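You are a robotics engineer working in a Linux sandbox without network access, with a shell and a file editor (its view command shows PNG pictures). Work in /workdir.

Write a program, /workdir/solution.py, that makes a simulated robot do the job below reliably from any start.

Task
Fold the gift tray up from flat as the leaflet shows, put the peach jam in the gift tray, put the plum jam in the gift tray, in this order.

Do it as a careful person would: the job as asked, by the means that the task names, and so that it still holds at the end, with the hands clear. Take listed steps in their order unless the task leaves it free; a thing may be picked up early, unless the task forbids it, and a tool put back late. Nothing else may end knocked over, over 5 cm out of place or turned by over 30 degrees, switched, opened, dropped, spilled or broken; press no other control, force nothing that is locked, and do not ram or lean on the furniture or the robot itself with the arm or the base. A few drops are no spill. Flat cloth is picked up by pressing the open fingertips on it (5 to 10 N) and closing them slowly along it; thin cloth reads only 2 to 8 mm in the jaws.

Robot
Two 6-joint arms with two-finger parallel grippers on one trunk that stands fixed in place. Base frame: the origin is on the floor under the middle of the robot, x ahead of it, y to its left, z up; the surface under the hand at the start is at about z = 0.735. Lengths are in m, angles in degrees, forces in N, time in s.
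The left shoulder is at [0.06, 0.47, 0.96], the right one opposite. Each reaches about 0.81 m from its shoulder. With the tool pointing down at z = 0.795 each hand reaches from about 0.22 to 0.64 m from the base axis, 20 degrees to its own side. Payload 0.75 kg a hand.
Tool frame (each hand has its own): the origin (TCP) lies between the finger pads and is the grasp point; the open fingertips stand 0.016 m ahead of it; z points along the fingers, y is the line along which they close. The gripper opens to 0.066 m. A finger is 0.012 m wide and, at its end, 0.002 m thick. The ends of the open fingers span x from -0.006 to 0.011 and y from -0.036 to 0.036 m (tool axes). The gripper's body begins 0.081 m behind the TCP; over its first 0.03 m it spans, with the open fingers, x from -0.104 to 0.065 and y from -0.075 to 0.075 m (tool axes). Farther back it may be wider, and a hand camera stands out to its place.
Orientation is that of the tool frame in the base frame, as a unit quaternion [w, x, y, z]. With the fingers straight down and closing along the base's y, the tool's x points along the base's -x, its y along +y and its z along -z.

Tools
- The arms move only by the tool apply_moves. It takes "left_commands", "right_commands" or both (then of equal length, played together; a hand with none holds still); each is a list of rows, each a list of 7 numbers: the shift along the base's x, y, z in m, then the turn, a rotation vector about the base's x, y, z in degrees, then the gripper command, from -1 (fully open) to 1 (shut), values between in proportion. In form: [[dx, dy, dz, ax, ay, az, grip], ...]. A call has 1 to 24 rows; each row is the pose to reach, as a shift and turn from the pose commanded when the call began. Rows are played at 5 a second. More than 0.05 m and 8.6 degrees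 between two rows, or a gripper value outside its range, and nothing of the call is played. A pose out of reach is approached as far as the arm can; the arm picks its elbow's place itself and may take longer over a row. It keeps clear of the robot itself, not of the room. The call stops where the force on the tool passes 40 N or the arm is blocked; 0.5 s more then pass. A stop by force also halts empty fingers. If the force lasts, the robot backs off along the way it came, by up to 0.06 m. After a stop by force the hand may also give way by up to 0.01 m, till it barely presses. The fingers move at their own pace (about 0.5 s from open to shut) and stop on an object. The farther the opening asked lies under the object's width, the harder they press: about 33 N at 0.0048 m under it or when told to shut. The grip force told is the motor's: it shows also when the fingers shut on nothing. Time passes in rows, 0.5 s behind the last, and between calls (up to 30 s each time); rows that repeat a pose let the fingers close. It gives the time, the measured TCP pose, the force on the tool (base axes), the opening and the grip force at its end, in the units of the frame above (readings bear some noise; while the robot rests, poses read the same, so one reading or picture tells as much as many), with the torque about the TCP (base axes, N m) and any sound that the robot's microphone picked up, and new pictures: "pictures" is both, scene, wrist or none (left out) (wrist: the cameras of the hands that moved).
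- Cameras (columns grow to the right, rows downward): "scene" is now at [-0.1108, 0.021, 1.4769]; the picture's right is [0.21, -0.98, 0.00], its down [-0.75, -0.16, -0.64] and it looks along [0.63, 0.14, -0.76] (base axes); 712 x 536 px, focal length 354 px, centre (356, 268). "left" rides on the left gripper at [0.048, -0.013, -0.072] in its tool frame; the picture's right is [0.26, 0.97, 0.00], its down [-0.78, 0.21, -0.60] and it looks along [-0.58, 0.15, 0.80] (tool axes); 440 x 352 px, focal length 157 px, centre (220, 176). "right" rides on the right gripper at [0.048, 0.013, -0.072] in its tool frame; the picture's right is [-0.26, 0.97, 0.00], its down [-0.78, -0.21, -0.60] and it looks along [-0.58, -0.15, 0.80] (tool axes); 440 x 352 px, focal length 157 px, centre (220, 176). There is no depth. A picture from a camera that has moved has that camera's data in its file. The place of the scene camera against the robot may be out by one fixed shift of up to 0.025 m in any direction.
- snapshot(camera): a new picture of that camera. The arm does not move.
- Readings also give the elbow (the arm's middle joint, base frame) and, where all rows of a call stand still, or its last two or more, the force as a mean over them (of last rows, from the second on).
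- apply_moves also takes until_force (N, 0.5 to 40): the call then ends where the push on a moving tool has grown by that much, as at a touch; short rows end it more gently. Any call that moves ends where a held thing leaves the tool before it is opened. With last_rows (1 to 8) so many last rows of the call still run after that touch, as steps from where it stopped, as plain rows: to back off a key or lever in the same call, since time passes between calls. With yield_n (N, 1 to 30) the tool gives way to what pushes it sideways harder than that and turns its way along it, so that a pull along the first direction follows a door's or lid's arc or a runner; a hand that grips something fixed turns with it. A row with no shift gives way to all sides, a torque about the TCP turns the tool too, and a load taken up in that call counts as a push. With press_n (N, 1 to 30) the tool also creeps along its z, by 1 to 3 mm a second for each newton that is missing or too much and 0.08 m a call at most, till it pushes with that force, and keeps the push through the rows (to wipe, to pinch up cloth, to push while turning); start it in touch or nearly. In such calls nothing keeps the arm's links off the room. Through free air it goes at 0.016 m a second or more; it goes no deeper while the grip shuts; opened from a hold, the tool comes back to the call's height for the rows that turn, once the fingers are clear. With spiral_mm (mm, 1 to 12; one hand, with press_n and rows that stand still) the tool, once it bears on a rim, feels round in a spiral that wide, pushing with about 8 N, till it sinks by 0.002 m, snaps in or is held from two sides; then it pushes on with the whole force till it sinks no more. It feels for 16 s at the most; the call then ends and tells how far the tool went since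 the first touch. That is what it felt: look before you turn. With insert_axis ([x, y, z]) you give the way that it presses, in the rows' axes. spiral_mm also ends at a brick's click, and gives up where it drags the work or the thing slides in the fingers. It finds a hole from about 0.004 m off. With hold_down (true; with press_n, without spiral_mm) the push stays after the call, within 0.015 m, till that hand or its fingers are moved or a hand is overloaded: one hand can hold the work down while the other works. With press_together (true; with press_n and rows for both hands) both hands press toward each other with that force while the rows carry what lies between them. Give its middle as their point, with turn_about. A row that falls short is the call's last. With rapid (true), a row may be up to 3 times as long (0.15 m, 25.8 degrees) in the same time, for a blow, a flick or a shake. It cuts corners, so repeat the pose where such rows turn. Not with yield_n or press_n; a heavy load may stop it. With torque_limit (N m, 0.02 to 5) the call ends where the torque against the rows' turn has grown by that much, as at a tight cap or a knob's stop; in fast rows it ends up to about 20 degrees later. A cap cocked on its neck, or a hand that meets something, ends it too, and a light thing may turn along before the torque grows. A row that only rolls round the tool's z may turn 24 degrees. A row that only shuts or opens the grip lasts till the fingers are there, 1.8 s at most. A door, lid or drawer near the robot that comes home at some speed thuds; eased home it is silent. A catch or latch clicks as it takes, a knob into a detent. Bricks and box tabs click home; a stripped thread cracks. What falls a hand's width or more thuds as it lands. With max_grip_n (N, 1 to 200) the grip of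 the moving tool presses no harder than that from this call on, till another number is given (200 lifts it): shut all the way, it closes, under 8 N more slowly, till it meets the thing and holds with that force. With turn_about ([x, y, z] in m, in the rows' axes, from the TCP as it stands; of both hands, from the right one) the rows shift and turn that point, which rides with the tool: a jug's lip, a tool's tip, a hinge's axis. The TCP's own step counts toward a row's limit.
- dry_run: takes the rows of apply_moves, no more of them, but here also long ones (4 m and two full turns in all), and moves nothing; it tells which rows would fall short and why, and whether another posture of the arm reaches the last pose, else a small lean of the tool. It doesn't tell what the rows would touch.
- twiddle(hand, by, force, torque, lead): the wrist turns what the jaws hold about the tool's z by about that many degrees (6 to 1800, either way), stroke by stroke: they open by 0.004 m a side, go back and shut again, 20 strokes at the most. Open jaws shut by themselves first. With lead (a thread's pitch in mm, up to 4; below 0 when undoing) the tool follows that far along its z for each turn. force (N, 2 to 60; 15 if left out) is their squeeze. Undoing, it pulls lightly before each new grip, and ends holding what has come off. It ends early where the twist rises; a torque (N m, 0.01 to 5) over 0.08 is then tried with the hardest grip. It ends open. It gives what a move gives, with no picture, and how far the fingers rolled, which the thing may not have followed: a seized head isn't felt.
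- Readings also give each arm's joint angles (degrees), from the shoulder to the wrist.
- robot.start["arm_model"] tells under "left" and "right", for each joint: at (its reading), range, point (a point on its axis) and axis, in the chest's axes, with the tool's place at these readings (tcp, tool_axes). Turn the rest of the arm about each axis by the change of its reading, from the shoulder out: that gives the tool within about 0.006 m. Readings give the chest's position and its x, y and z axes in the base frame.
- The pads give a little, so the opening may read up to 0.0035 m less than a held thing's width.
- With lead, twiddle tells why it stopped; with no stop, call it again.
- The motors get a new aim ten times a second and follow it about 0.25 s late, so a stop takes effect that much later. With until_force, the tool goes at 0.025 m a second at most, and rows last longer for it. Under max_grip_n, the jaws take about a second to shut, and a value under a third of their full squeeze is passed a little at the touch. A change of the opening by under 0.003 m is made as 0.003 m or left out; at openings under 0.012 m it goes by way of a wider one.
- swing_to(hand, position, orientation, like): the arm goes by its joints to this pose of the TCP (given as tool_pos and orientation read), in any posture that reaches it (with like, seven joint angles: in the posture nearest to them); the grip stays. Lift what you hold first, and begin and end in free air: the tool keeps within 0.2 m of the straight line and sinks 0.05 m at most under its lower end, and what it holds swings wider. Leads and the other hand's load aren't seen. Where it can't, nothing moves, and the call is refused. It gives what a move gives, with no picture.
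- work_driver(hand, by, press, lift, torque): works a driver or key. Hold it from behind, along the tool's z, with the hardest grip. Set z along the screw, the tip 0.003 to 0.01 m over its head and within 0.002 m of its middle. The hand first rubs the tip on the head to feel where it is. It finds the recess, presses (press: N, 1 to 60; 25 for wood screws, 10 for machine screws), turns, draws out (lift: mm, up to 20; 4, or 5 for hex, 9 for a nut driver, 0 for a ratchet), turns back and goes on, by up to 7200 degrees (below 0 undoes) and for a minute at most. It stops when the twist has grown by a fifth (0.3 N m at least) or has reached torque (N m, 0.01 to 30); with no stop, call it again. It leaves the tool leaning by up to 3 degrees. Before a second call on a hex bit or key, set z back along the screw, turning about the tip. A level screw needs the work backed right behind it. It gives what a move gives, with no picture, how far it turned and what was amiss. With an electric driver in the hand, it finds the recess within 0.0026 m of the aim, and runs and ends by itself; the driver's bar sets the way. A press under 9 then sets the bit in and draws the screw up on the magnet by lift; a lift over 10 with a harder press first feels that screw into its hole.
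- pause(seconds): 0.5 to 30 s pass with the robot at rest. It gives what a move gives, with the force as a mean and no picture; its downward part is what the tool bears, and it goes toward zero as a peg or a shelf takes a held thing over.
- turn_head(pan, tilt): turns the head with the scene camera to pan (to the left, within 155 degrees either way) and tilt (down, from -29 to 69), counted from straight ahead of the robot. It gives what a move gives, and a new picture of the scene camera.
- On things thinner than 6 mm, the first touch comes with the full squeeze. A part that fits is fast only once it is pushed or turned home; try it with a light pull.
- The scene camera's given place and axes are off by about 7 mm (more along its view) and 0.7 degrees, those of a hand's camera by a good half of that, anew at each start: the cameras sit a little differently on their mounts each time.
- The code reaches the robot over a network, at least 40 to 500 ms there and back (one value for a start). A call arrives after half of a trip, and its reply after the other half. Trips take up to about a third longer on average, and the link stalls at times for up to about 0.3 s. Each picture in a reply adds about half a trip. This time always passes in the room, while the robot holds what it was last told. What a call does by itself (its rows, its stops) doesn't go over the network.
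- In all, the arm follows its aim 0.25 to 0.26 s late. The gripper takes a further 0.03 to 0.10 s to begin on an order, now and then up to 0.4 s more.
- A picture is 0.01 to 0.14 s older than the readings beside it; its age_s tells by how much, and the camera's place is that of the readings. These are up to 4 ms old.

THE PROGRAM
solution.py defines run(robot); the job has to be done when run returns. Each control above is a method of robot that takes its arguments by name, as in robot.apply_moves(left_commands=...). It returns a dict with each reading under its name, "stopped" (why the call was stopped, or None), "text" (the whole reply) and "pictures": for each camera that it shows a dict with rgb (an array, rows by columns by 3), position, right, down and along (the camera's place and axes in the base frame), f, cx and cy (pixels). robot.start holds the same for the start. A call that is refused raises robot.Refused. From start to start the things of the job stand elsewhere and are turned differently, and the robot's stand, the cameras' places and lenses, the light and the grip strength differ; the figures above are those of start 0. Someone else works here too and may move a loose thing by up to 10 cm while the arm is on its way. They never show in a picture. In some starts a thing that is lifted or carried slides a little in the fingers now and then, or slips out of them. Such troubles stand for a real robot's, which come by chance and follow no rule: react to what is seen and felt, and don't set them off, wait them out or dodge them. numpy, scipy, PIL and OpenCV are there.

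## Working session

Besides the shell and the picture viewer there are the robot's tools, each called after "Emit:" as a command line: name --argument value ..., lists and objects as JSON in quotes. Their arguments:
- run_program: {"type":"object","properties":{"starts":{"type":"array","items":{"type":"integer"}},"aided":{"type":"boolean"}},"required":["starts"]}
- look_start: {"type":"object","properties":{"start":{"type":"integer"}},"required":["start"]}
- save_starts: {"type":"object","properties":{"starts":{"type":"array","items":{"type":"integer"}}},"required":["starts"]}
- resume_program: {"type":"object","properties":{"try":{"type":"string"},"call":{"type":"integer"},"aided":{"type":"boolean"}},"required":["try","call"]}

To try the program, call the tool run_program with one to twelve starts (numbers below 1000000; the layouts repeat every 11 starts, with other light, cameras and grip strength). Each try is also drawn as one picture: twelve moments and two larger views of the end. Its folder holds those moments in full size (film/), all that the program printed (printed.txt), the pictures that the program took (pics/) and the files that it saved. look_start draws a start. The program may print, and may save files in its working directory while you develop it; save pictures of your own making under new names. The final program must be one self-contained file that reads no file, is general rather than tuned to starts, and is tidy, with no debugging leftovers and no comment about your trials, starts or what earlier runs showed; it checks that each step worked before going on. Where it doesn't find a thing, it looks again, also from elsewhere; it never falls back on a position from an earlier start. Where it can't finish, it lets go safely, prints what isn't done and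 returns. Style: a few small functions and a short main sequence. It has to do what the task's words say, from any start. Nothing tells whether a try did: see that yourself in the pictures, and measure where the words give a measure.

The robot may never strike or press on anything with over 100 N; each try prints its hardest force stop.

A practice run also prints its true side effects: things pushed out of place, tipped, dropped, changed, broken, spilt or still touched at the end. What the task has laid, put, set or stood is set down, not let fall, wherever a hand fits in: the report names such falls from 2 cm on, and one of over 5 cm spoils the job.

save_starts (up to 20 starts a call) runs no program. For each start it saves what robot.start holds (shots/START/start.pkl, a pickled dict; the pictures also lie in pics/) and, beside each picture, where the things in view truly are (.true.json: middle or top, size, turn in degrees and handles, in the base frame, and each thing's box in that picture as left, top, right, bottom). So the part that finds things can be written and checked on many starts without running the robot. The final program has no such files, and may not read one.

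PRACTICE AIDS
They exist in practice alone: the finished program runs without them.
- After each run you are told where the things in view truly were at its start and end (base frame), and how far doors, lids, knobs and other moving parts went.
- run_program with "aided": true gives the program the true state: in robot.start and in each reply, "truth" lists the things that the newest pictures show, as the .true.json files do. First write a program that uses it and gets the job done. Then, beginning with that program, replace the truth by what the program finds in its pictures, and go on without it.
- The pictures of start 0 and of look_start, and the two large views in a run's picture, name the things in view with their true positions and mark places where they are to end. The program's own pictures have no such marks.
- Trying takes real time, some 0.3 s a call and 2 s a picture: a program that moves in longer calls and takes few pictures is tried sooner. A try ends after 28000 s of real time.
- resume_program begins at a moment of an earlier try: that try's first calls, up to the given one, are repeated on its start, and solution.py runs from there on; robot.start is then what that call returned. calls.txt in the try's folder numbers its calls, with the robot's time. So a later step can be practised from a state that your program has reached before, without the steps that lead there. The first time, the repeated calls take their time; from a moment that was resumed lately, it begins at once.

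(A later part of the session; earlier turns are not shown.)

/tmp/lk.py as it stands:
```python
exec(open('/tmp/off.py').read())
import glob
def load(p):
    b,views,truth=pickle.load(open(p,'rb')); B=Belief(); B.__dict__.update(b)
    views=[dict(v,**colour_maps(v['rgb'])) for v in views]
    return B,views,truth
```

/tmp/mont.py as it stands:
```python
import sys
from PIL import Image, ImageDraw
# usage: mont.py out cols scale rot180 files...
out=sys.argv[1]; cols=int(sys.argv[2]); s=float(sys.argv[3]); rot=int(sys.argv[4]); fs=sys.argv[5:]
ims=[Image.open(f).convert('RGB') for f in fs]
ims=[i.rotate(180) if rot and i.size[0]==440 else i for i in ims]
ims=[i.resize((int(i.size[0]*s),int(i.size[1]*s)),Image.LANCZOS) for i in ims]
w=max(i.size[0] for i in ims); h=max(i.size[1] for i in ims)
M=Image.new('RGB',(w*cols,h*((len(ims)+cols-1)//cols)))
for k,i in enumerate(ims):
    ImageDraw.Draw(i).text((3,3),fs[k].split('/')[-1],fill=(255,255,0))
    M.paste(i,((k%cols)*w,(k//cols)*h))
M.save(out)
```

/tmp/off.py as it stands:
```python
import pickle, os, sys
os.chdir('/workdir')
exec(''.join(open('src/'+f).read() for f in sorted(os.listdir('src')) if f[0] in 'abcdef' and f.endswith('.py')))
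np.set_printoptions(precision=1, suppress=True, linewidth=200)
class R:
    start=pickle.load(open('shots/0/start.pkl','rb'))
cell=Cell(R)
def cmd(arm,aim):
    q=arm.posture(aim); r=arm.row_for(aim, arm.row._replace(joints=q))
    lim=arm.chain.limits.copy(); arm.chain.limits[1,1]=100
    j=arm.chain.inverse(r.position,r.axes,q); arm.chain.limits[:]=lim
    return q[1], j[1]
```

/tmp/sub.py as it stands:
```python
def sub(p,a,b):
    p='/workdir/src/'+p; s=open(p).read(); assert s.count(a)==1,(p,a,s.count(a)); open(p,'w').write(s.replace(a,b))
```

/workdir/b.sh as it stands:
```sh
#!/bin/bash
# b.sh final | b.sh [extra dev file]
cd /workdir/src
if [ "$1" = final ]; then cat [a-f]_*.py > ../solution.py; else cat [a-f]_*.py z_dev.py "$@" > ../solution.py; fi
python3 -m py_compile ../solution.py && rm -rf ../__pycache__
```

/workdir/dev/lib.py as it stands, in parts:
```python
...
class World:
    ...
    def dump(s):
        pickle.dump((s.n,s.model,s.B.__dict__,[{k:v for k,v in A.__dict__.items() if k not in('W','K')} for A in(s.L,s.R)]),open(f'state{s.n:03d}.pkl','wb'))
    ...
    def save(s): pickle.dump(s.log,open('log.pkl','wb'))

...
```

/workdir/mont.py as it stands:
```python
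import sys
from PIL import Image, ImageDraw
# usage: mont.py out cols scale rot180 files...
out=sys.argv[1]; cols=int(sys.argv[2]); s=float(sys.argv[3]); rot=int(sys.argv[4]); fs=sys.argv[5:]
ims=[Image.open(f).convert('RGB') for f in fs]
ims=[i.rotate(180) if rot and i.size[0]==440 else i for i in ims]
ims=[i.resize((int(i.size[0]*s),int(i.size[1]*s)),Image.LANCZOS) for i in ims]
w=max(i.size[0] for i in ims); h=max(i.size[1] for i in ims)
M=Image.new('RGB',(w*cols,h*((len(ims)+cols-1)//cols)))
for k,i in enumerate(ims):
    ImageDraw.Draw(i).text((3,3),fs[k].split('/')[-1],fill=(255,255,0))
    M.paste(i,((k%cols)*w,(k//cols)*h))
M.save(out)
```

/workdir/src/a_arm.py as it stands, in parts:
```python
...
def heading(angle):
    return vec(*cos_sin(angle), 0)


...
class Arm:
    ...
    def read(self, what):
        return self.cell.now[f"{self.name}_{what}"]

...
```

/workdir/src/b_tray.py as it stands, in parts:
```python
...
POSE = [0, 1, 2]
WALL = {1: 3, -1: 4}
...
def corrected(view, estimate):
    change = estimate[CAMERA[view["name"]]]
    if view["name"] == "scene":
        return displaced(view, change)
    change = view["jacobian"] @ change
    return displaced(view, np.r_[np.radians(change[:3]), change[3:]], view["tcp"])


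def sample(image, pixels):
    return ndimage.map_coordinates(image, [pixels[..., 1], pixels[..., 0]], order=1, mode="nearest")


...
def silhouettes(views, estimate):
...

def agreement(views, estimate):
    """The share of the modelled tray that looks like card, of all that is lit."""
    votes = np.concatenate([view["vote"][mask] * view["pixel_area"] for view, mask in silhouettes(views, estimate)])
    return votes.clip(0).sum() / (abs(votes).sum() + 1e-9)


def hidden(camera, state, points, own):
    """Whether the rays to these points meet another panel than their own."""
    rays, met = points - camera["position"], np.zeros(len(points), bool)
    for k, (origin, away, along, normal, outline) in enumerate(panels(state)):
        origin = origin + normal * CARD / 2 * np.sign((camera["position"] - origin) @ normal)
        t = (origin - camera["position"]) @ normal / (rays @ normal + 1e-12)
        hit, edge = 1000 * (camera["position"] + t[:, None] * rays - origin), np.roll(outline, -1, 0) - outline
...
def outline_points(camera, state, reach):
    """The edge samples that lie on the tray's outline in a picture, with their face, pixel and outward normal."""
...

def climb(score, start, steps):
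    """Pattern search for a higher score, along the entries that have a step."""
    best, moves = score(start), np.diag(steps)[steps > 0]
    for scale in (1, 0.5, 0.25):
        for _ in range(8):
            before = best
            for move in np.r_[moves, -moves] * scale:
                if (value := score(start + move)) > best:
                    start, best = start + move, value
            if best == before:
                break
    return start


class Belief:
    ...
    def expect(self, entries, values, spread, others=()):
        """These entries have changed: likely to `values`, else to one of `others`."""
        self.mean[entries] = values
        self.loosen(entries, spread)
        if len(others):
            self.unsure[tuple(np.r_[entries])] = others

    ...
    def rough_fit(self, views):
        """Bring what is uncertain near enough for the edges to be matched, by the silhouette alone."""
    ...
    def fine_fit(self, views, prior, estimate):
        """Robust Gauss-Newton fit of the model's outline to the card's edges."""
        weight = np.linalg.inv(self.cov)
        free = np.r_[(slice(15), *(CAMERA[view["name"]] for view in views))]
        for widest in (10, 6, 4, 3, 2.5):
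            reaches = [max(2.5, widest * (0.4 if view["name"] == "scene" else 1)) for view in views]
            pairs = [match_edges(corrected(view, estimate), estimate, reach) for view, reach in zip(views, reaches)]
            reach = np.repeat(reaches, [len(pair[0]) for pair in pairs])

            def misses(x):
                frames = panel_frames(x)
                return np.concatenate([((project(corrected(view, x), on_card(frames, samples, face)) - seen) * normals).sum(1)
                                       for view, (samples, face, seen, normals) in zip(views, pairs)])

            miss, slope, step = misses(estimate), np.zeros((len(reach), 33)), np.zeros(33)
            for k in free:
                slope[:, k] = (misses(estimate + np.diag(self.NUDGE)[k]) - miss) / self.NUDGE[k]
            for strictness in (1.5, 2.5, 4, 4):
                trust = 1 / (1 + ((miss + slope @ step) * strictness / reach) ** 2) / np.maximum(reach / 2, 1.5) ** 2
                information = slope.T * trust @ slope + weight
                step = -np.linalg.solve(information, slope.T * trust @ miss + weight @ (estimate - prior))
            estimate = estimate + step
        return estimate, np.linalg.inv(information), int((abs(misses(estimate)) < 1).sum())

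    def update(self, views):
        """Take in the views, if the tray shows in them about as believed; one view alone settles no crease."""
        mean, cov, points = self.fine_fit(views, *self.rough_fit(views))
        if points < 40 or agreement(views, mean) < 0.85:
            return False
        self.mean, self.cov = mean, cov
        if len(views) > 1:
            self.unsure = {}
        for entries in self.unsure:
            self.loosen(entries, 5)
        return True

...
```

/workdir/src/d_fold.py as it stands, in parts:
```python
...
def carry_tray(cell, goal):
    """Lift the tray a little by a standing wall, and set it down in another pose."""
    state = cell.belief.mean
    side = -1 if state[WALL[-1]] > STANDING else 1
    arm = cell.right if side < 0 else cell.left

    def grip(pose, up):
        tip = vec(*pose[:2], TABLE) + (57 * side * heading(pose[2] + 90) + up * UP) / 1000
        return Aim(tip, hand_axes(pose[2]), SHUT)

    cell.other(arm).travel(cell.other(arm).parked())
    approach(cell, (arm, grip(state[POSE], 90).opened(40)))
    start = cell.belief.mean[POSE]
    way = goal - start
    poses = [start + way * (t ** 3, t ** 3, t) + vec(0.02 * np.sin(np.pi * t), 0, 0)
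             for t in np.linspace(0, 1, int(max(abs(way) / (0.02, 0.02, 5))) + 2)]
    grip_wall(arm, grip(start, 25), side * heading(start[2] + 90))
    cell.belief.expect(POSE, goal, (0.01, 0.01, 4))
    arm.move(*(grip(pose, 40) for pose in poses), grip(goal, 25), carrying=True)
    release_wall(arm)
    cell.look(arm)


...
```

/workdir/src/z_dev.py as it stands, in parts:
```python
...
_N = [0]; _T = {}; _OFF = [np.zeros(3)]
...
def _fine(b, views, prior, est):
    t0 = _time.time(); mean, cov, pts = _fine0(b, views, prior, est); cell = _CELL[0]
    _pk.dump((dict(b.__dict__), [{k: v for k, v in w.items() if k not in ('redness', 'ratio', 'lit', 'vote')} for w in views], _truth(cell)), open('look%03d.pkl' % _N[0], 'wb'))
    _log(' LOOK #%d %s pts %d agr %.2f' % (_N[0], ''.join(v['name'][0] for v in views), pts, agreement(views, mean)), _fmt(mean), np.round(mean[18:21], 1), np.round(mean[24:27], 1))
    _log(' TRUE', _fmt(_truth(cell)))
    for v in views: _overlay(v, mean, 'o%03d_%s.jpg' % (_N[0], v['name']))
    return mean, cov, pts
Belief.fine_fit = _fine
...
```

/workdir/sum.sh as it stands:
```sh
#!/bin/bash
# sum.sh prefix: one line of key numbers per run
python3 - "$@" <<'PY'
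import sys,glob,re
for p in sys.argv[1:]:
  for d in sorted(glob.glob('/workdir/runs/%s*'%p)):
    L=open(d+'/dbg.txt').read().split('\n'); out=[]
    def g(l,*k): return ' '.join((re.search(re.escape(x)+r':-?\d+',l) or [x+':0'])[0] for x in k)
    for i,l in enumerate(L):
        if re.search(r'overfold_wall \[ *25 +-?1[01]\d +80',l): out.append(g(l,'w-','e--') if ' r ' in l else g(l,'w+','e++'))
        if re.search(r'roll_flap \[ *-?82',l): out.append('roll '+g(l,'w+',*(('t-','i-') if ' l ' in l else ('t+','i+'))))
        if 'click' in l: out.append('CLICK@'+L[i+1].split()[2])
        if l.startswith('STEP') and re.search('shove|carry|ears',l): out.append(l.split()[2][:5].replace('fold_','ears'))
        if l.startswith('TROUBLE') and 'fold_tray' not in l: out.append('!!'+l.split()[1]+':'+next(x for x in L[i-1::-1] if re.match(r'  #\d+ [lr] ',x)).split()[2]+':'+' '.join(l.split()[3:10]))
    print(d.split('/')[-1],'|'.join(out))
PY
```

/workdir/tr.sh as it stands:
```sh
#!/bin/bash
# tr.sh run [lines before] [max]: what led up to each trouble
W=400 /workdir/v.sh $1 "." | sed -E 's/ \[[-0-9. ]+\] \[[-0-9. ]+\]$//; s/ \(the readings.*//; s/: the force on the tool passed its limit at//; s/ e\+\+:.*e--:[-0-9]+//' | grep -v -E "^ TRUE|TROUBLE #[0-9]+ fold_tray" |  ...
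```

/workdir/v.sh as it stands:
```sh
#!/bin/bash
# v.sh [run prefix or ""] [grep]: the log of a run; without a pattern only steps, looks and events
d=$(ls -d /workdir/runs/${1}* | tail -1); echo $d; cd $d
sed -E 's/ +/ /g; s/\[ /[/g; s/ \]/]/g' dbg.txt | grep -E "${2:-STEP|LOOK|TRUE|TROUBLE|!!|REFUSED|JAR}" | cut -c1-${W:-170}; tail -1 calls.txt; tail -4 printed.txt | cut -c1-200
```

```bash
cd /workdir; ./sum.sh 090; ./tr.sh 090_start111 10; ./tr.sh 090_start114 6
```

```text
090_start106 shove|w-:91 e--:-30|carry|w+:87 e++:-16|w+:95 e++:-40|carry|ears|ears|roll w+:89 t-:99 i-:55|CLICK@seat_tabs|roll w+:89 t+:99 i+:56|CLICK@seat_tabs
090_start110 shove|w-:88 e--:-19|w-:93 e--:-34|w+:89 e++:-21|w+:94 e++:-40|carry|ears|ears|roll w+:87 t-:99 i-:57|CLICK@seat_tabs|roll w+:88 t+:99 i+:55|CLICK@seat_tabs
090_start111 shove|w-:89 e--:-22|carry|w+:88 e++:-20|w+:94 e++:-40|carry|ears|ears|roll w+:88 t-:99 i-:58|CLICK@seat_tabs|roll w+:88 t+:99 i+:55|CLICK@seat_tabs|!!#285:park:the tray is not to be seen
090_start112 shove|w-:89 e--:-24|carry|w+:88 e++:-18|w+:94 e++:-37|carry|ears|ears|roll w+:88 t-:99 i-:57|CLICK@seat_tabs|roll w+:88 t+:99 i+:55|CLICK@seat_tabs
090_start113 shove|w-:88 e--:-21|w-:93 e--:-34|carry|w+:88 e++:-18|w+:94 e++:-37|carry|ears|ears|roll w+:87 t-:99 i-:56|CLICK@seat_tabs|roll w+:88 t+:99 i+:55|CLICK@seat_tabs
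090_start114 shove|!!#51:pry_wall:stopped in row 5 (left hand): the|w-:88 e--:-19|carry|w+:89 e++:-22|w+:95 e++:-41|carry|ears|ears|roll w+:87 t-:99 i-:55|CLICK@roll_flap|roll w+:88 t+:98 i+:56|CLICK@seat_tabs
 #274 l set_down [-35 2 40] d [-2 -2 -4] F10 w49.3 | (351 -50 -92) w+:89 w-:90 o+:90 t+:88 i+:91 o-:90 t-:89 i-:90
 #275 l set_down [-35 2 40] d [-2 -1 -4] F7 w64.1 | (351 -50 -92) w+:89 w-:90 o+:90 t+:88 i+:91 o-:90 t-:89 i-:90
 #276 l set_down [-35 2 112] d [-1 1 4] F5 w64.1 | (351 -50 -92) w+:89 w-:90 o+:90 t+:88 i+:91 o-:90 t-:89 i-:90
 #277 l park [-470 -7 245] d [-2 -1 1] F6 w64.1 | (351 -50 -92) w+:89 w-:90 o+:90 t+:88 i+:91 o-:90 t-:89 i-:90
 JAR #278 peach scene [350 -84 812] true [0.349, -0.082, 0.773] tilt 0
 JAR #278 plum scene [345 2 812] true [0.347, -0.003, 0.773] tilt 0
 LOOK #279 s pts 143 agr 0.82 (352 -50 -92) w+:88 w-:90 o+:88 t+:88 i+:93 o-:88 t-:86 i-:93
 LOOK #281 s pts 144 agr 0.83 (347 -48 -92) w+:90 w-:90 o+:88 t+:88 i+:93 o-:88 t-:86 i-:93
 LOOK #283 s pts 147 agr 0.85 (355 -52 -92) w+:89 w-:90 o+:89 t+:88 i+:93 o-:86 t-:86 i-:93
 LOOK #285 s pts 131 agr 0.82 (350 -49 -92) w+:90 w-:90 o+:89 t+:88 i+:93 o-:87 t-:86 i-:93
TROUBLE #285 pack_jar the tray is not to be seen
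 #47 l brace [-18 9 5] d [2 1 2] F24 w0.0 hold [-2 0 9] | (428 -75 -0) w-:8
 #48 l brace [-18 9 5] d [2 1 2] F26 w0.0 hold [-2 -2 11] | (428 -75 -0) w-:8
 #49 r pry_wall [-15 -88 12] d [0 -8 -7] F14 w27.5 hold [-6 14 20] | (428 -76 -0) w-:8
 #50 r pry_wall [-15 -97 7] d [0 -2 -2] F18 w21.1 hold [-5 14 19] | (428 -76 -0) w-:8
 #51 !! stopped in row 5 (left hand) 40 N
 #51 r pry_wall [-12 -100 13] d [0 0 0] F2 w13.4 | (430 -75 1) w-:18
TROUBLE #51 fold_wall stopped in row 5 (left hand) 40 N
```

```bash
cd /workdir; cat > /tmp/e4.py <<'EOF'
exec(open('/tmp/lk.py').read())
from PIL import Image
B,views,truth=load(sys.argv[1])
m,c,p=B.fine_fit(views,*B.rough_fit(views)); print(agreement(views,m),p)
v,mask=next(silhouettes(views,m))
ys,xs=np.nonzero(mask); sl=np.s_[ys.min()-20:ys.max()+20,xs.min()-20:xs.max()+20]
a=v['rgb'].copy(); b=a.copy(); b[mask&(v['vote']>0)]=(0,255,0); b[mask&(v['vote']<0)]=(0,0,255)
Image.fromarray(cv2.resize(np.r_[a[sl],b[sl]],None,fx=5,fy=5,interpolation=cv2.INTER_NEAREST)).save('/tmp/v/a.png')
print(v['rgb'][mask&(v['vote']<0)][::8])
EOF
python3 /tmp/e4.py runs/090_start111/look279.pkl | tr '\n' ' '; grep -h "LOOK" runs/09*/dbg.txt runs/08[1-9]*/dbg.txt | awk '{print $7}' | sort -n | uniq -c | tr '\n' ' '
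```

```text
0.8198276 143 [[186 153 107]  [157 126  88]  [ 86  44  22]  [214 182 146]  [127  85  58]  [127  65  50]  [166 133  97]  [168 119  94]  [217 190 148]  [124  77  53]  [205 184 146]  [199 164 135]  [145  74  56]  [ 93  48  27]  [151  87  67]  [159  94  75]  [168  97  70]  [139  64  43]  [134  90  68]  [ 88  60  36]  [155  98  84]  [ 63  32  11]  [119  79  63]  [180 125 112]  [140  80  68]  [ 80  53  22]  [157 118  79]]       4 0.82       3 0.83       2 0.84       7 0.85      11 0.86      18 0.87      19 0.88      20 0.89      39 0.90      59 0.91      60 0.92     116 0.93     231 0.94     319 0.95     240 0.96     141 0.97      41 0.98       4 0.99 
```

View /tmp/v/a.png

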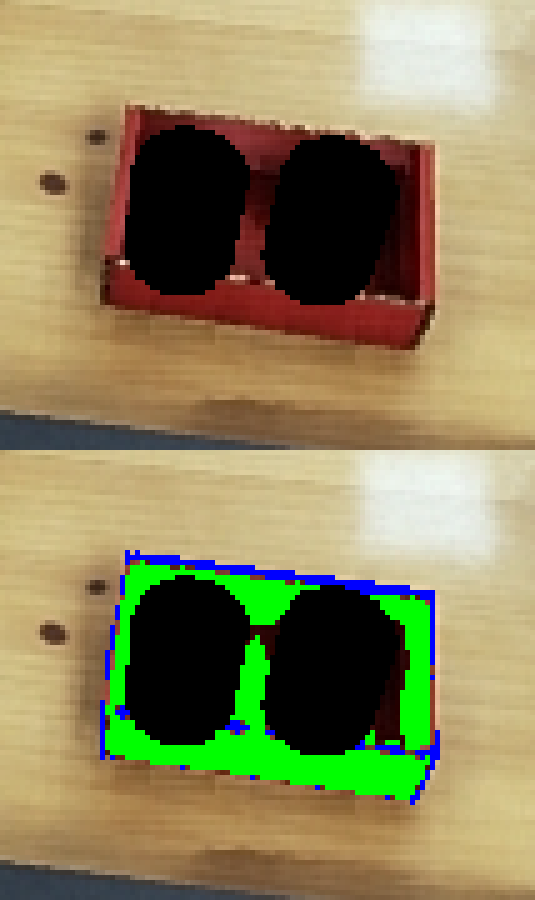

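```bash
cd /workdir; cat > /tmp/p.py <<'EOF'
exec(open('/tmp/sub.py').read())
sub('b_tray.py','''    """The share of the modelled tray that looks like card, of all that is lit."""
    votes = np.concatenate([view["vote"][mask] * view["pixel_area"] for view, mask in silhouettes(views, estimate)])
''','''    """The share of the modelled tray that looks like card, of all that is lit and not on its rim."""
    votes = np.concatenate([view["vote"][ndimage.binary_erosion(mask)] * view["pixel_area"]
                            for view, mask in silhouettes(views, estimate)])
''')
EOF
python3 /tmp/p.py; cat > /tmp/e5.py <<'EOF'
exec(open('/tmp/lk.py').read())
rng=np.random.default_rng(0)
files=[f for r in sys.argv[1:] for f in sorted(glob.glob('runs/%s*/look*.pkl'%r))]
for f in files:
    B,views,truth=load(f); m,c,p=B.fine_fit(views,*B.rough_fit(views)); out='%s %s ok %.2f %d |'%(f[5:],''.join(v['name'][0] for v in views),agreement(views,m),p)
    for d in (0.02,0.04,0.08):
        B,views,truth=load(f); a=rng.uniform(0,360); B.mean[:2]+=d*heading(a)[:2]; B.mean[2]+=rng.uniform(-1,1)*d*200
        m2,c,p=B.fine_fit(views,*B.rough_fit(views)); out+=' %.2f %3d err %2.0f |'%(agreement(views,m2),p,1000*norm(m2[:2]-m[:2]))
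    print(out,flush=True)
EOF
python3 /tmp/e5.py 090_start111
```

```text
090_start111/look004.pkl s ok 0.96 271 | 0.96 271 err  0 | 0.96 271 err  1 | 0.96 271 err  2 |
090_start111/look009.pkl slr ok 0.97 562 | 0.97 561 err  0 | 0.97 563 err  0 | 0.93 388 err  2 |
090_start111/look016.pkl slr ok 0.95 432 | 0.95 431 err  0 | 0.95 431 err  0 | 0.95 431 err  0 |
090_start111/look025.pkl srl ok 0.97 549 | 0.97 549 err  0 | 0.97 547 err  1 | 0.97 543 err  2 |
090_start111/look042.pkl sr ok 0.96 327 | 0.96 328 err  0 | 0.96 324 err  3 | 0.88  94 err 61 |
090_start111/look059.pkl sr ok 0.96 320 | 0.96 321 err  0 | 0.96 322 err  1 | 0.89  36 err 85 |
090_start111/look066.pkl sr ok 0.94 293 | 0.94 290 err  1 | 0.94 287 err  2 | 0.85  88 err 66 |
090_start111/look071.pkl sr ok 0.96 310 | 0.96 311 err  1 | 0.96 309 err  2 | 0.64   2 err 63 |
090_start111/look078.pkl sr ok 0.96 320 | 0.96 319 err  0 | 0.96 320 err  0 | 0.96 319 err  1 |
090_start111/look083.pkl slr ok 0.96 391 | 0.97 389 err  1 | 0.96 386 err  2 | 0.88  72 err 20 |
090_start111/look098.pkl sl ok 0.97 276 | 0.97 273 err  1 | 0.97 276 err  1 | 0.93  50 err 44 |
090_start111/look105.pkl sl ok 0.94 207 | 0.94 193 err  1 | 0.94 199 err  3 | 0.69  33 err 80 |
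090_start111/look112.pkl sl ok 0.94 216 | 0.94 220 err  1 | 0.94 160 err  6 | 0.72  30 err 76 |
090_start111/look117.pkl sr ok 0.96 275 | 0.96 273 err  2 | 0.96 276 err  1 | 0.89  60 err 76 |
090_start111/look124.pkl sr ok 0.91 282 | 0.91 282 err  0 | 0.91 281 err  0 | 0.91 282 err  0 |
090_start111/look129.pkl srl ok 0.93 505 | 0.93 508 err  0 | 0.93 503 err  1 | 0.68  66 err 49 |
090_start111/look143.pkl slr ok 0.96 577 | 0.96 577 err  0 | 0.96 576 err  0 | 0.96 574 err  0 |
090_start111/look148.pkl slr ok 0.94 515 | 0.94 513 err  1 | 0.94 510 err  1 | 0.49  38 err 53 |
090_start111/look162.pkl slr ok 0.97 476 | 0.97 476 err  0 | 0.97 476 err  0 | 0.97 479 err  1 |
090_start111/look167.pkl slr ok 0.96 502 | 0.96 501 err  0 | 0.96 503 err  1 | 0.96 502 err  1 |
090_start111/look188.pkl sl ok 0.90 280 | 0.90 298 err  1 | 0.91 288 err  1 | 0.65 112 err 78 |
090_start111/look204.pkl slr ok 0.94 371 | 0.94 377 err  0 | 0.95 325 err  1 | 0.95 333 err  3 |
090_start111/look209.pkl srl ok 0.96 372 | 0.96 373 err  0 | 0.96 369 err  1 | 0.79 169 err 50 |
090_start111/look224.pkl sr ok 0.92 239 | 0.92 239 err  1 | 0.92 237 err  2 | 0.68  21 err 57 |
090_start111/look243.pkl slr ok 0.95 302 | 0.95 299 err  1 | 0.95 289 err  1 | 0.93 167 err 17 |
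090_start111/look247.pkl s ok 0.96 155 | 0.96 155 err  0 | 0.96 155 err  0 | 0.96 155 err  0 |
090_start111/look254.pkl sl ok 0.97 170 | 0.97 170 err  1 | 0.96 165 err  2 | 0.85  41 err 51 |
090_start111/look262.pkl s ok 0.94 144 | 0.94 144 err  0 | 0.94 144 err  0 | 0.94 143 err  0 |
090_start111/look264.pkl s ok 0.94 144 | 0.94 144 err  0 | 0.94 144 err  0 | 0.94 143 err  0 |
090_start111/look271.pkl sl ok 0.94 165 | 0.94 167 err  1 | 0.94 175 err  1 | 0.39   7 err 71 |
090_start111/look279.pkl s ok 0.92 143 | 0.92 143 err  0 | 0.92 144 err  0 | 0.92 141 err  0 |
090_start111/look281.pkl s ok 0.94 144 | 0.93 144 err  1 | 0.93 144 err  1 | 0.94 157 err  3 |
090_start111/look283.pkl s ok 0.93 147 | 0.92 152 err  2 | 0.77  90 err 25 | 0.70 101 err 34 |
090_start111/look285.pkl s ok 0.93 131 | 0.88  86 err 12 | 0.93 131 err  2 | 0.93 133 err  4 |
090_start111/look288.pkl s ok 0.93 137 | 0.93 137 err  1 | 0.78  93 err 25 | 0.93 137 err  5 |
090_start111/look290.pkl s ok 0.93 142 | 0.89  81 err  5 | 0.92 139 err 13 | 0.93  80 err 10 |
090_start111/look292.pkl s ok 0.95 145 | 0.79  98 err 10 | 0.67 116 err  8 | 0.65  91 err 44 |
```

```bash
cd /workdir; cat > /tmp/e5.py <<'EOF'
exec(open('/tmp/lk.py').read())
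rng=np.random.default_rng(0)
files=[f for r in sys.argv[1:] for f in sorted(glob.glob('runs/%s*/look*.pkl'%r))]
def share(views,m):
    n=0;k=0
    for v in views:
        cam=corrected(v,m); s,f,px,nm=outline_points(cam,m,2.5)
        a,b=(sample(v['vote'],px+d*nm) for d in (-2.5,2.5))
        n+=((abs(a)>0.5)&(abs(b)>0.5)).sum(); k+=len(s)
    return n,k
res=[]
for f in files:
    B,views,truth=load(f); m,c,p=B.fine_fit(views,*B.rough_fit(views)); res.append((f,len(views),0,agreement(views,m),p,*share(views,m)))
    for d in (0.06,0.09):
        B,views,truth=load(f); a=rng.uniform(0,360); B.mean[:2]+=d*heading(a)[:2]; B.mean[2]+=rng.uniform(-1,1)*d*200
        m2,c,p=B.fine_fit(views,*B.rough_fit(views)); res.append((f,len(views),1000*norm(m2[:2]-m[:2])+0.01,agreement(views,m2),p,*share(views,m2)))
pickle.dump(res,open('/tmp/e5_%s.pkl'%sys.argv[1],'wb'))
EOF
(python3 /tmp/e5.py 090_start111 090_start114 089_start108 &  python3 /tmp/e5.py 090_start110 090_start113 088_start101; wait); python3 - <<'EOF'
import pickle,numpy as np
res=pickle.load(open('/tmp/e5_090_start111.pkl','rb'))+pickle.load(open('/tmp/e5_090_start110.pkl','rb'))
A=np.array([r[1:] for r in res]); np.set_printoptions(precision=2,suppress=True,linewidth=200)
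good=A[A[:,1]==0]; bad=A[(A[:,1]>8)&(A[:,2]>0.85)&(A[:,3]>=40)]
print(len(good),len(bad),(A[:,1]>8).sum())
for name,X in (('good',good),('bad',bad)):
    print(name,'agr',np.percentile(X[:,2],[0,5,50,95,100]),'p/all',np.percentile(X[:,3]/X[:,5],[0,5,50,95,100]),'p/decid',np.percentile(X[:,3]/X[:,4],[0,5,50,95,100]))
print(np.c_[bad,bad[:,3]/bad[:,5],bad[:,3]/bad[:,4]])
EOF
```

```text
193 53 141
good agr [0.9  0.93 0.97 0.99 1.  ] p/all [0.43 0.5  0.69 0.97 0.99] p/decid [0.8  0.89 1.01 1.09 1.14]
bad agr [0.85 0.85 0.92 0.97 0.99] p/all [0.09 0.13 0.22 0.64 0.96] p/decid [0.19 0.2  0.4  0.84 1.2 ]
[[  2.    64.2    0.87  59.   300.   418.     0.14   0.2 ]
 [  2.    51.39   0.89  82.   209.   383.     0.21   0.39]
 [  3.    48.63   0.94 202.   397.   658.     0.31   0.51]
 [  3.    75.63   0.9  125.   526.   747.     0.17   0.24]
 [  2.    17.85   0.92 156.   235.   460.     0.34   0.66]
 [  2.    18.76   0.94 182.   279.   456.     0.4    0.65]
 [  3.    37.16   0.88 188.   348.   462.     0.41   0.54]
 [  1.    21.34   0.9  157.   188.   195.     0.81   0.84]
 [  1.    12.8    0.92 133.   111.   138.     0.96   1.2 ]
 [  1.    13.91   0.92 131.   165.   188.     0.7    0.79]
 [  3.    85.4    0.91 101.   381.   646.     0.16   0.27]
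 [  2.    53.04   0.92 122.   298.   452.     0.27   0.41]
 [  2.    45.06   0.93  88.   239.   422.     0.21   0.37]
 [  2.    78.22   0.89  70.   302.   492.     0.14   0.23]
 [  2.    64.52   0.91  73.   270.   426.     0.17   0.27]
 [  3.    18.     0.98 281.   378.   677.     0.42   0.74]
 [  3.    82.25   0.91 120.   517.   761.     0.16   0.23]
 [  2.    29.8    0.96 122.   264.   466.     0.26   0.46]
 [  2.    55.91   0.95  98.   269.   453.     0.22   0.36]
 [  2.    12.65   0.93 259.   314.   434.     0.6    0.82]
 [  3.    17.52   0.91 259.   537.   708.     0.37   0.48]
 [  3.    68.51   0.91 152.   380.   681.     0.22   0.4 ]
 [  2.    77.33   0.95  69.   182.   362.     0.19   0.38]
 [  2.    54.38   0.91  92.   325.   481.     0.19   0.28]
 [  2.    32.47   0.93 157.   242.   416.     0.38   0.65]
 [  2.    32.57   0.96 161.   314.   452.     0.36   0.51]
 [  2.    55.61   0.93  56.   284.   496.     0.11   0.2 ]
 [  3.    84.54   0.89 133.   426.   829.     0.16   0.31]
 [  2.    32.58   0.89 167.   316.   470.     0.36   0.53]
 [  2.    55.02   0.85 120.   260.   398.     0.3    0.46]
 [  2.    43.24   0.91  62.   294.   471.     0.13   0.21]
 [  2.    12.92   0.98 245.   288.   468.     0.52   0.85]
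 [  2.    50.69   0.94 105.   201.   384.     0.27   0.52]
 [  3.    79.5    0.94 109.   387.   615.     0.18   0.28]
 [  2.     9.04   0.99 218.   254.   495.     0.44   0.86]
 [  2.    28.63   0.9   42.   219.   483.     0.09   0.19]
 [  2.    33.3    0.93  66.   178.   409.     0.16   0.37]
 [  3.    82.65   0.88 165.   430.   771.     0.21   0.38]
 [  3.    55.02   0.86 200.   463.   683.     0.29   0.43]
 [  2.    19.31   0.93 191.   254.   398.     0.48   0.75]
 [  2.    55.08   0.91  96.   327.   471.     0.2    0.29]
 [  2.    81.78   0.85  76.   363.   536.     0.14   0.21]
 [  2.    54.77   0.91 107.   251.   450.     0.24   0.43]
 [  3.    86.29   0.95 110.   391.   638.     0.17   0.28]
 [  2.    12.98   0.92 105.   229.   474.     0.22   0.46]
 [  2.    19.43   0.9  190.   286.   380.     0.5    0.66]
 [  2.    19.29   0.95 190.   305.   419.     0.45   0.62]
 [  2.    88.85   0.85  86.   398.   537.     0.16   0.22]
 [  2.    81.43   0.92  54.   194.   368.     0.15   0.28]
 [  2.    58.16   0.92  48.   161.   376.     0.13   0.3 ]
 [  2.    82.17   0.92  57.   177.   406.     0.14   0.32]
 [  2.    38.44   0.92 109.   304.   441.     0.25   0.36]
 [  2.    40.14   0.85 150.   331.   445.     0.34   0.45]]
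```

```bash
cd /workdir; cat > /tmp/e5.py <<'EOF'
exec(open('/tmp/lk.py').read())
rng=np.random.default_rng(0)
files=[f for r in sys.argv[1:] for f in sorted(glob.glob('runs/%s*/look*.pkl'%r))]
def share(views,m):
    out=[]
    for g in (2,2.5,3):
        n=0;k=0
        for v in views:
            cam=corrected(v,m); s,f,px,nm=outline_points(cam,m,4)
            a,b=(sample(v['vote'],px+d*nm) for d in (-g,g))
            dec=(abs(a)>0.5)&(abs(b)>0.5); n+=dec.sum(); k+=(dec&(a>0)&(b<0)).sum()
        out+=[k,k/max(n,1)]
    return out
res=[]
for f in files:
    B,views,truth=load(f); m,c,p=B.fine_fit(views,*B.rough_fit(views)); res.append((f,m,len(views),0,agreement(views,m),p,*share(views,m)))
    for d in (0.06,0.09):
        B,views,truth=load(f); a=rng.uniform(0,360); B.mean[:2]+=d*heading(a)[:2]; B.mean[2]+=rng.uniform(-1,1)*d*200
        m2,c,p=B.fine_fit(views,*B.rough_fit(views)); res.append((f,m2,len(views),1000*norm(m2[:2]-m[:2])+0.01,agreement(views,m2),p,*share(views,m2)))
pickle.dump(res,open('/tmp/e5_%s.pkl'%sys.argv[1],'wb'))
EOF
(python3 /tmp/e5.py 090_start111 090_start114 089_start108 &  python3 /tmp/e5.py 090_start110 090_start113 088_start101; wait); cat > /tmp/e6.py <<'EOF'
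import pickle,numpy as np
res=pickle.load(open('/tmp/e5_090_start111.pkl','rb'))+pickle.load(open('/tmp/e5_090_start110.pkl','rb'))
A=np.array([r[2:] for r in res]); np.set_printoptions(precision=2,suppress=True,linewidth=200)
good=A[A[:,1]==0]; bad=A[(A[:,1]>8)]
print(len(good),len(bad))
for name,X in (('good',good),('bad',bad)):
    for c in (4,5,7,9): print(name,c,np.percentile(X[:,c],[0,5,50,90,95,100]))
print(bad[bad[:,7]>0.7])
print([(r[0][5:],round(r[9],2)) for r in res if r[3]==0 and r[9]<0.88])
EOF
python3 /tmp/e6.py
```

```text
193 141
good 4 [136.  144.  288.  478.4 498.  551. ]
good 5 [0.8  0.86 0.97 1.   1.   1.  ]
good 7 [0.8  0.87 0.98 1.   1.   1.  ]
good 9 [0.79 0.87 0.98 1.   1.   1.  ]
bad 4 [  0.   2.  76. 181. 205. 279.]
bad 5 [0.   0.01 0.28 0.58 0.76 0.92]
bad 7 [0.   0.01 0.3  0.6  0.78 0.94]
bad 9 [0.   0.02 0.3  0.64 0.79 0.95]
[[  2.    18.76   0.94 182.   188.     0.68 191.     0.7  188.     0.7 ]
 [  1.    21.34   0.9  157.   162.     0.85 159.     0.85 154.     0.85]
 [  1.    12.8    0.92 133.    93.     0.79  87.     0.78  87.     0.79]
 [  1.    13.91   0.92 131.   142.     0.86 139.     0.84 134.     0.83]
 [  3.    18.     0.98 281.   279.     0.76 295.     0.81 305.     0.83]
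 [  2.    12.65   0.93 259.   266.     0.84 270.     0.86 270.     0.86]
 [  2.    12.92   0.98 245.   228.     0.77 232.     0.83 251.     0.89]
 [  2.     9.04   0.99 218.   217.     0.92 240.     0.94 249.     0.95]
 [  2.    19.31   0.93 191.   201.     0.77 208.     0.82 219.     0.86]
 [  2.    19.43   0.9  190.   212.     0.75 222.     0.78 226.     0.79]]
[('090_start111/look124.pkl', np.float64(0.8)), ('090_start111/look129.pkl', np.float64(0.82)), ('090_start114/look150.pkl', np.float64(0.84)), ('090_start114/look155.pkl', np.float64(0.87)), ('089_start108/look124.pkl', np.float64(0.81)), ('089_start108/look129.pkl', np.float64(0.86)), ('090_start110/look121.pkl', np.float64(0.8)), ('090_start110/look126.pkl', np.float64(0.86)), ('090_start113/look132.pkl', np.float64(0.83)), ('090_start113/look137.pkl', np.float64(0.84)), ('088_start101/look105.pkl', np.float64(0.86))]
```

```bash
cd /workdir; python3 mont.py /tmp/v/a.png 2 0.6 0 runs/090_start111/o124_scene.jpg runs/090_start111/o124_right.jpg; ./v.sh 090_start111 | sed -n '/#117/,/#143/p'
```

```text
 LOOK #117 sr pts 275 agr 0.93 (409 -98 -2) w+:95 w-:76 e++:-40 e+-:-22 e-+:-34 e--:-24 [0.6 -0.1 -3.4] [2.7 0.3 -2.3]
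 TRUE (408 -98 -2) w+:94 w-:76 e++:-40 e+-:-22 e-+:-40 e--:-22
 LOOK #124 sr pts 282 agr 0.88 (347 -100 -90) w+:95 w-:76 e++:-39 e+-:-22 e-+:-38 e--:-23 [0.6 -0.1 -3.5] [2.9 -0.1 -2.6]
 TRUE (345 -100 -91) w+:94 w-:89 e++:-40 e+-:-22 e-+:-39 e--:-22
STEP #124 fold_ears right
 LOOK #129 srl pts 505 agr 0.91 (347 -98 -90) w+:95 w-:77 e++:-39 e+-:-22 e-+:-40 e--:-23 [0.5 -0.4 -3.3] [2.4 -0.2 -2.5]
 TRUE (345 -100 -91) w+:94 w-:89 e++:-40 e+-:-22 e-+:-39 e--:-22
 LOOK #143 slr pts 577 agr 0.95 (349 -100 -91) w+:86 w-:82 e++:84 e+-:82 e-+:-39 e--:-23 [0.7 -0.4 -3.3] [2.3 -0.1 -1.8]
```

View /workdir/runs/090_start111/o124_right.jpg

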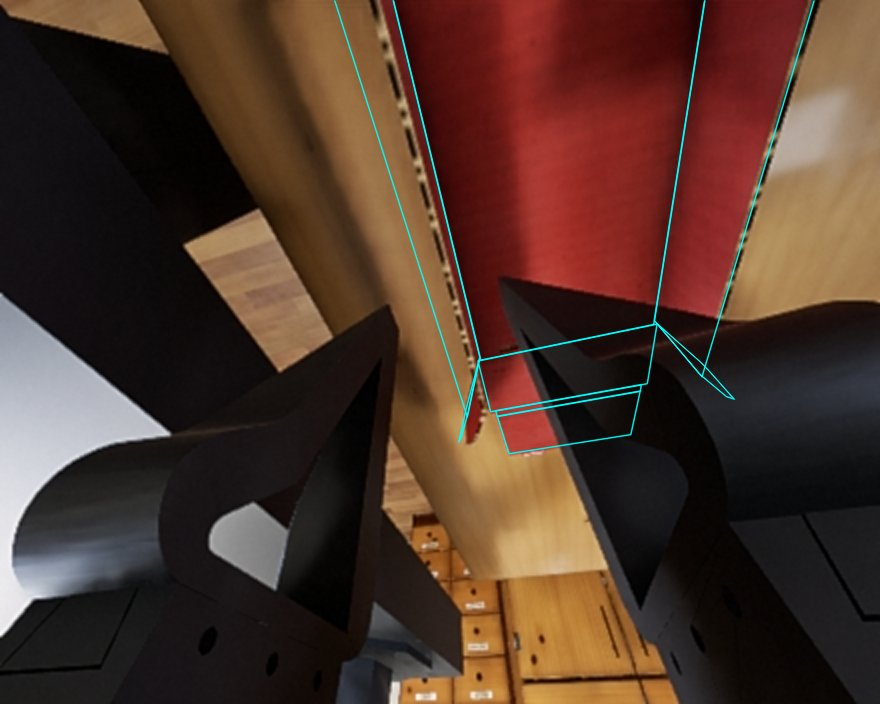

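```bash
cd /workdir; cat > /tmp/p.py <<'EOF'
exec(open('/tmp/sub.py').read())
sub('d_fold.py','''    cell.belief.expect(POSE, goal, (0.01, 0.01, 4))
''','''    cell.belief.expect([*POSE, WALL[side]], [*goal, 89], (0.01, 0.01, 4, 4))
''')
sub('b_tray.py','''def agreement(views, estimate):
    """The share of the modelled tray that looks like card, of all that is lit and not on its rim."""
    votes = np.concatenate([view["vote"][ndimage.binary_erosion(mask)] * view["pixel_area"]
                            for view, mask in silhouettes(views, estimate)])
    return votes.clip(0).sum() / (abs(votes).sum() + 1e-9)


''','')
sub('b_tray.py','''def climb(score''','''def agreement(views, estimate):
    """The shares of the modelled tray's area and outline that look as they should, of all that is lit."""
    area, sides = [], []
    for view, mask in silhouettes(views, estimate):
        pixels, normals = outline_points(corrected(view, estimate), estimate, 4)[2:]
        area += list(view["vote"][ndimage.binary_erosion(mask)] * view["pixel_area"])
        sides += zip(sample(view["vote"], pixels - 2 * normals), -sample(view["vote"], pixels + 2 * normals))
    lit = [min(pair) > 0 for pair in sides if min(np.abs(pair)) > 0.5]
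    return np.clip(area, 0, None).sum() / (np.abs(area).sum() + 1e-9), sum(lit) / max(len(lit), 60)


def climb(score''')
sub('b_tray.py','''        return estimate, np.linalg.inv(information), int((abs(misses(estimate)) < 1).sum())
''','''        return estimate, np.linalg.inv(information)
''')
sub('b_tray.py','''        mean, cov, points = self.fine_fit(views, *self.rough_fit(views))
        if points < 40 or agreement(views, mean) < 0.85:
''','''        mean, cov = self.fine_fit(views, *self.rough_fit(views))
        if np.less(agreement(views, mean), (0.85, 0.7)).any():
''')
sub('z_dev.py','mean, cov, pts = _fine0','mean, cov = _fine0')
sub('z_dev.py',"""pts %d agr %.2f' % (_N[0], ''.join(v['name'][0] for v in views), pts, agreement(views, mean))""","""agr %.2f %.2f' % (_N[0], ''.join(v['name'][0] for v in views), *agreement(views, mean))""")
sub('z_dev.py','return mean, cov, pts','return mean, cov')
EOF
python3 /tmp/p.py; ./b.sh; cat > /tmp/e7.py <<'EOF'
exec(open('/tmp/lk.py').read())
files=[f for r in sys.argv[1:] for f in sorted(glob.glob('runs/%s*/look*.pkl'%r))]
res=[]
for f in files:
    B,views,truth=load(f); m,c=B.fine_fit(views,*B.rough_fit(views)); a=agreement(views,m); res.append(a)
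    if a[0]<0.89 or a[1]<0.8: print(f[5:],len(views),np.round(a,2)*100,'err',(m[:15]-truth)*np.r_[1000,1000,np.ones(13)] if truth is not None else '',flush=True)
print(len(res))
EOF
(python3 /tmp/e7.py 082_start101 082_start105 082_start103 > /tmp/o1.txt & python3 /tmp/e7.py 088_start102 081_start16 081_start11 > /tmp/o2.txt; wait); cat /tmp/o1.txt /tmp/o2.txt | cut -c1-170
```

```text
082_start101/look168.pkl 2 [92. 58.] err [  1.5   0.   -0.2   0.8  -8.5 -11.2  -0.8  -3.7  -0.7  -0.2   0.3  -0.1  -0.2   0.2   0.2]
082_start101/look186.pkl 1 [98. 76.] err [ -0.7  -1.1   0.2   8.9   3.9 -11.1  -0.6 -11.1  -0.7  -0.1   0.3   0.   -0.2   0.2   0.2]
082_start101/look197.pkl 2 [90. 55.] err [  2.    1.7   0.   -2.   -9.2 -11.1  -0.7  -1.   -0.6  -0.5   0.3   0.   -0.1   0.2   0.2]
082_start101/look202.pkl 3 [96. 80.] err [-0.3  1.4 -0.3  0.6 -9.3 -0.5 -0.5  0.1 -0.5 -0.5  0.3  0.1 -0.1  0.2  0.3]
082_start101/look226.pkl 2 [91. 55.] err [  2.3   1.9  -0.2   1.   -9.7 -10.9  -0.5  -2.6  -0.6  -0.2   0.3   0.2  -0.6   0.3   0.4]
082_start101/look231.pkl 3 [96. 79.] err [ 0.9  1.4 -0.2  0.8 -9.6 -0.4 -0.4  0.2 -0.6 -0.2  0.4  0.2 -0.6  0.4  0.4]
082_start101/look255.pkl 2 [91. 52.] err [  1.7   1.4  -0.5   1.4  -9.8 -11.2  -0.5 -11.2  -0.6  -0.3   0.4   0.1  -0.3   0.4   0.4]
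082_start101/look302.pkl 2 [89. 54.] err [  2.7   1.1  -0.1  -3.5 -10.1  -8.6  -0.5  -1.5  -0.7  -0.3   0.4   0.2  -0.4   0.4   0.4]
082_start101/look307.pkl 3 [95. 79.] err [  0.6   1.4  -0.7   0.  -10.2  -0.3  -0.4  -0.1  -0.6  -0.3   0.4   0.2  -0.4   0.4   0.4]
082_start101/look331.pkl 2 [89. 52.] err [  2.8   0.1  -0.2   0.5 -10.4  -8.2  -0.4  -2.5  -0.6  -0.5   0.3   0.2  -0.3   0.3   0.4]
082_start101/look336.pkl 3 [96. 78.] err [  1.5   0.9  -0.1   0.6 -10.4  -0.2  -0.3   0.1  -0.6  -0.5   0.3   0.2  -0.3   0.3   0.4]
082_start101/look360.pkl 2 [89. 55.] err [  3.6   0.3  -0.5  -0.3 -10.6  -0.2  -0.3  -1.3  -0.5  -0.5   0.3   0.2  -0.3   0.4   0.4]
082_start101/look365.pkl 3 [95. 79.] err [  1.5   1.1  -0.5   0.4 -10.6  -0.2  -0.2   0.1  -0.5  -0.5   0.3   0.2  -0.3   0.4   0.4]
082_start101/look389.pkl 2 [90. 58.] err [  2.2   0.7  -0.5   1.8 -10.7   0.9  -0.3  -6.1  -0.6  -0.6   0.3   0.2  -0.4   0.4   0.4]
082_start101/look415.pkl 2 [93. 80.] err [  1.5   0.8  -0.6   0.3 -10.7  -0.9  -0.3  -0.3  -0.5  -0.8   0.5   0.3  -0.6   0.4   0.4]
082_start103/look122.pkl 2 [92. 60.] err [  5.1  -1.4   0.6   0.8 -10.   -8.6  -0.9  -1.8  -0.6  -0.1   0.2   0.3  -0.5   0.1   0.1]
082_start103/look127.pkl 3 [95. 77.] err [ 4.9 -1.2  0.7  0.7 -9.8 -0.1 -0.9 -0.5 -0.6 -0.1  0.2  0.3 -0.5  0.1  0.1]
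082_start103/look140.pkl 1 [97. 79.] err [ 5.  -1.9  1.   7.6  0.1 -8.6 -0.9 -5.4 -0.6  0.1  0.2  0.3 -0.5  0.1  0.1]
082_start103/look151.pkl 2 [92. 52.] err [  6.5   0.6   0.    2.9 -10.   -8.6  -0.9  -2.7  -0.6  -0.2   0.2   0.3  -0.4   0.1   0.1]
082_start103/look156.pkl 3 [95. 77.] err [ 6.2 -1.6  0.2  0.9 -9.9 -0.  -0.9 -0.3 -0.6 -0.2  0.2  0.3 -0.4  0.1  0.1]
082_start103/look198.pkl 2 [90. 52.] err [  7.   -1.3   0.4  -0.3 -10.4  -7.4  -1.    1.8  -0.7  -0.3   0.3   0.3  -0.5   0.2   0.2]
082_start103/look203.pkl 3 [93. 75.] err [  6.6  -1.3   0.4   0.5 -10.4  -0.5  -0.9   0.5  -0.7  -0.3   0.3   0.3  -0.5   0.2   0.2]
082_start103/look227.pkl 2 [90. 53.] err [  7.2  -1.1   0.1   1.9 -10.5   3.5  -0.9  -2.1  -0.7  -0.3   0.3   0.3  -0.4   0.1   0.2]
082_start103/look232.pkl 3 [93. 75.] err [  7.2  -1.1   0.2   0.8 -10.5   0.2  -0.9  -0.   -0.7  -0.3   0.3   0.4  -0.4   0.1   0.2]
082_start103/look253.pkl 2 [93. 79.] err [  7.9  -0.5   0.5   0.6 -10.3  -0.4  -0.8  -0.3  -0.7  -0.6   0.5   0.4  -0.7   0.2   0.3]
159
088_start102/look116.pkl 2 [97. 79.] err [-0.7  0.7  0.3  3.7 -0.4 -9.1 -3.8 -9.1 -3.5  0.1 -0.   0.2 -0.1  0.1 -0. ]
088_start102/look123.pkl 2 [93. 75.] err [  0.5   1.5   0.1   2.9 -10.8  -1.7  -3.6  -2.9  -2.9   0.1  -0.    0.2  -0.8   0.1  -0. ]
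081_start11/look151.pkl 2 [92. 79.] err [  1.8  -2.4  -0.6   0.9 -11.9  -0.8   0.3   0.1  -0.8  -0.2   0.4   0.2  -0.3   0.2   0.3]
151
```

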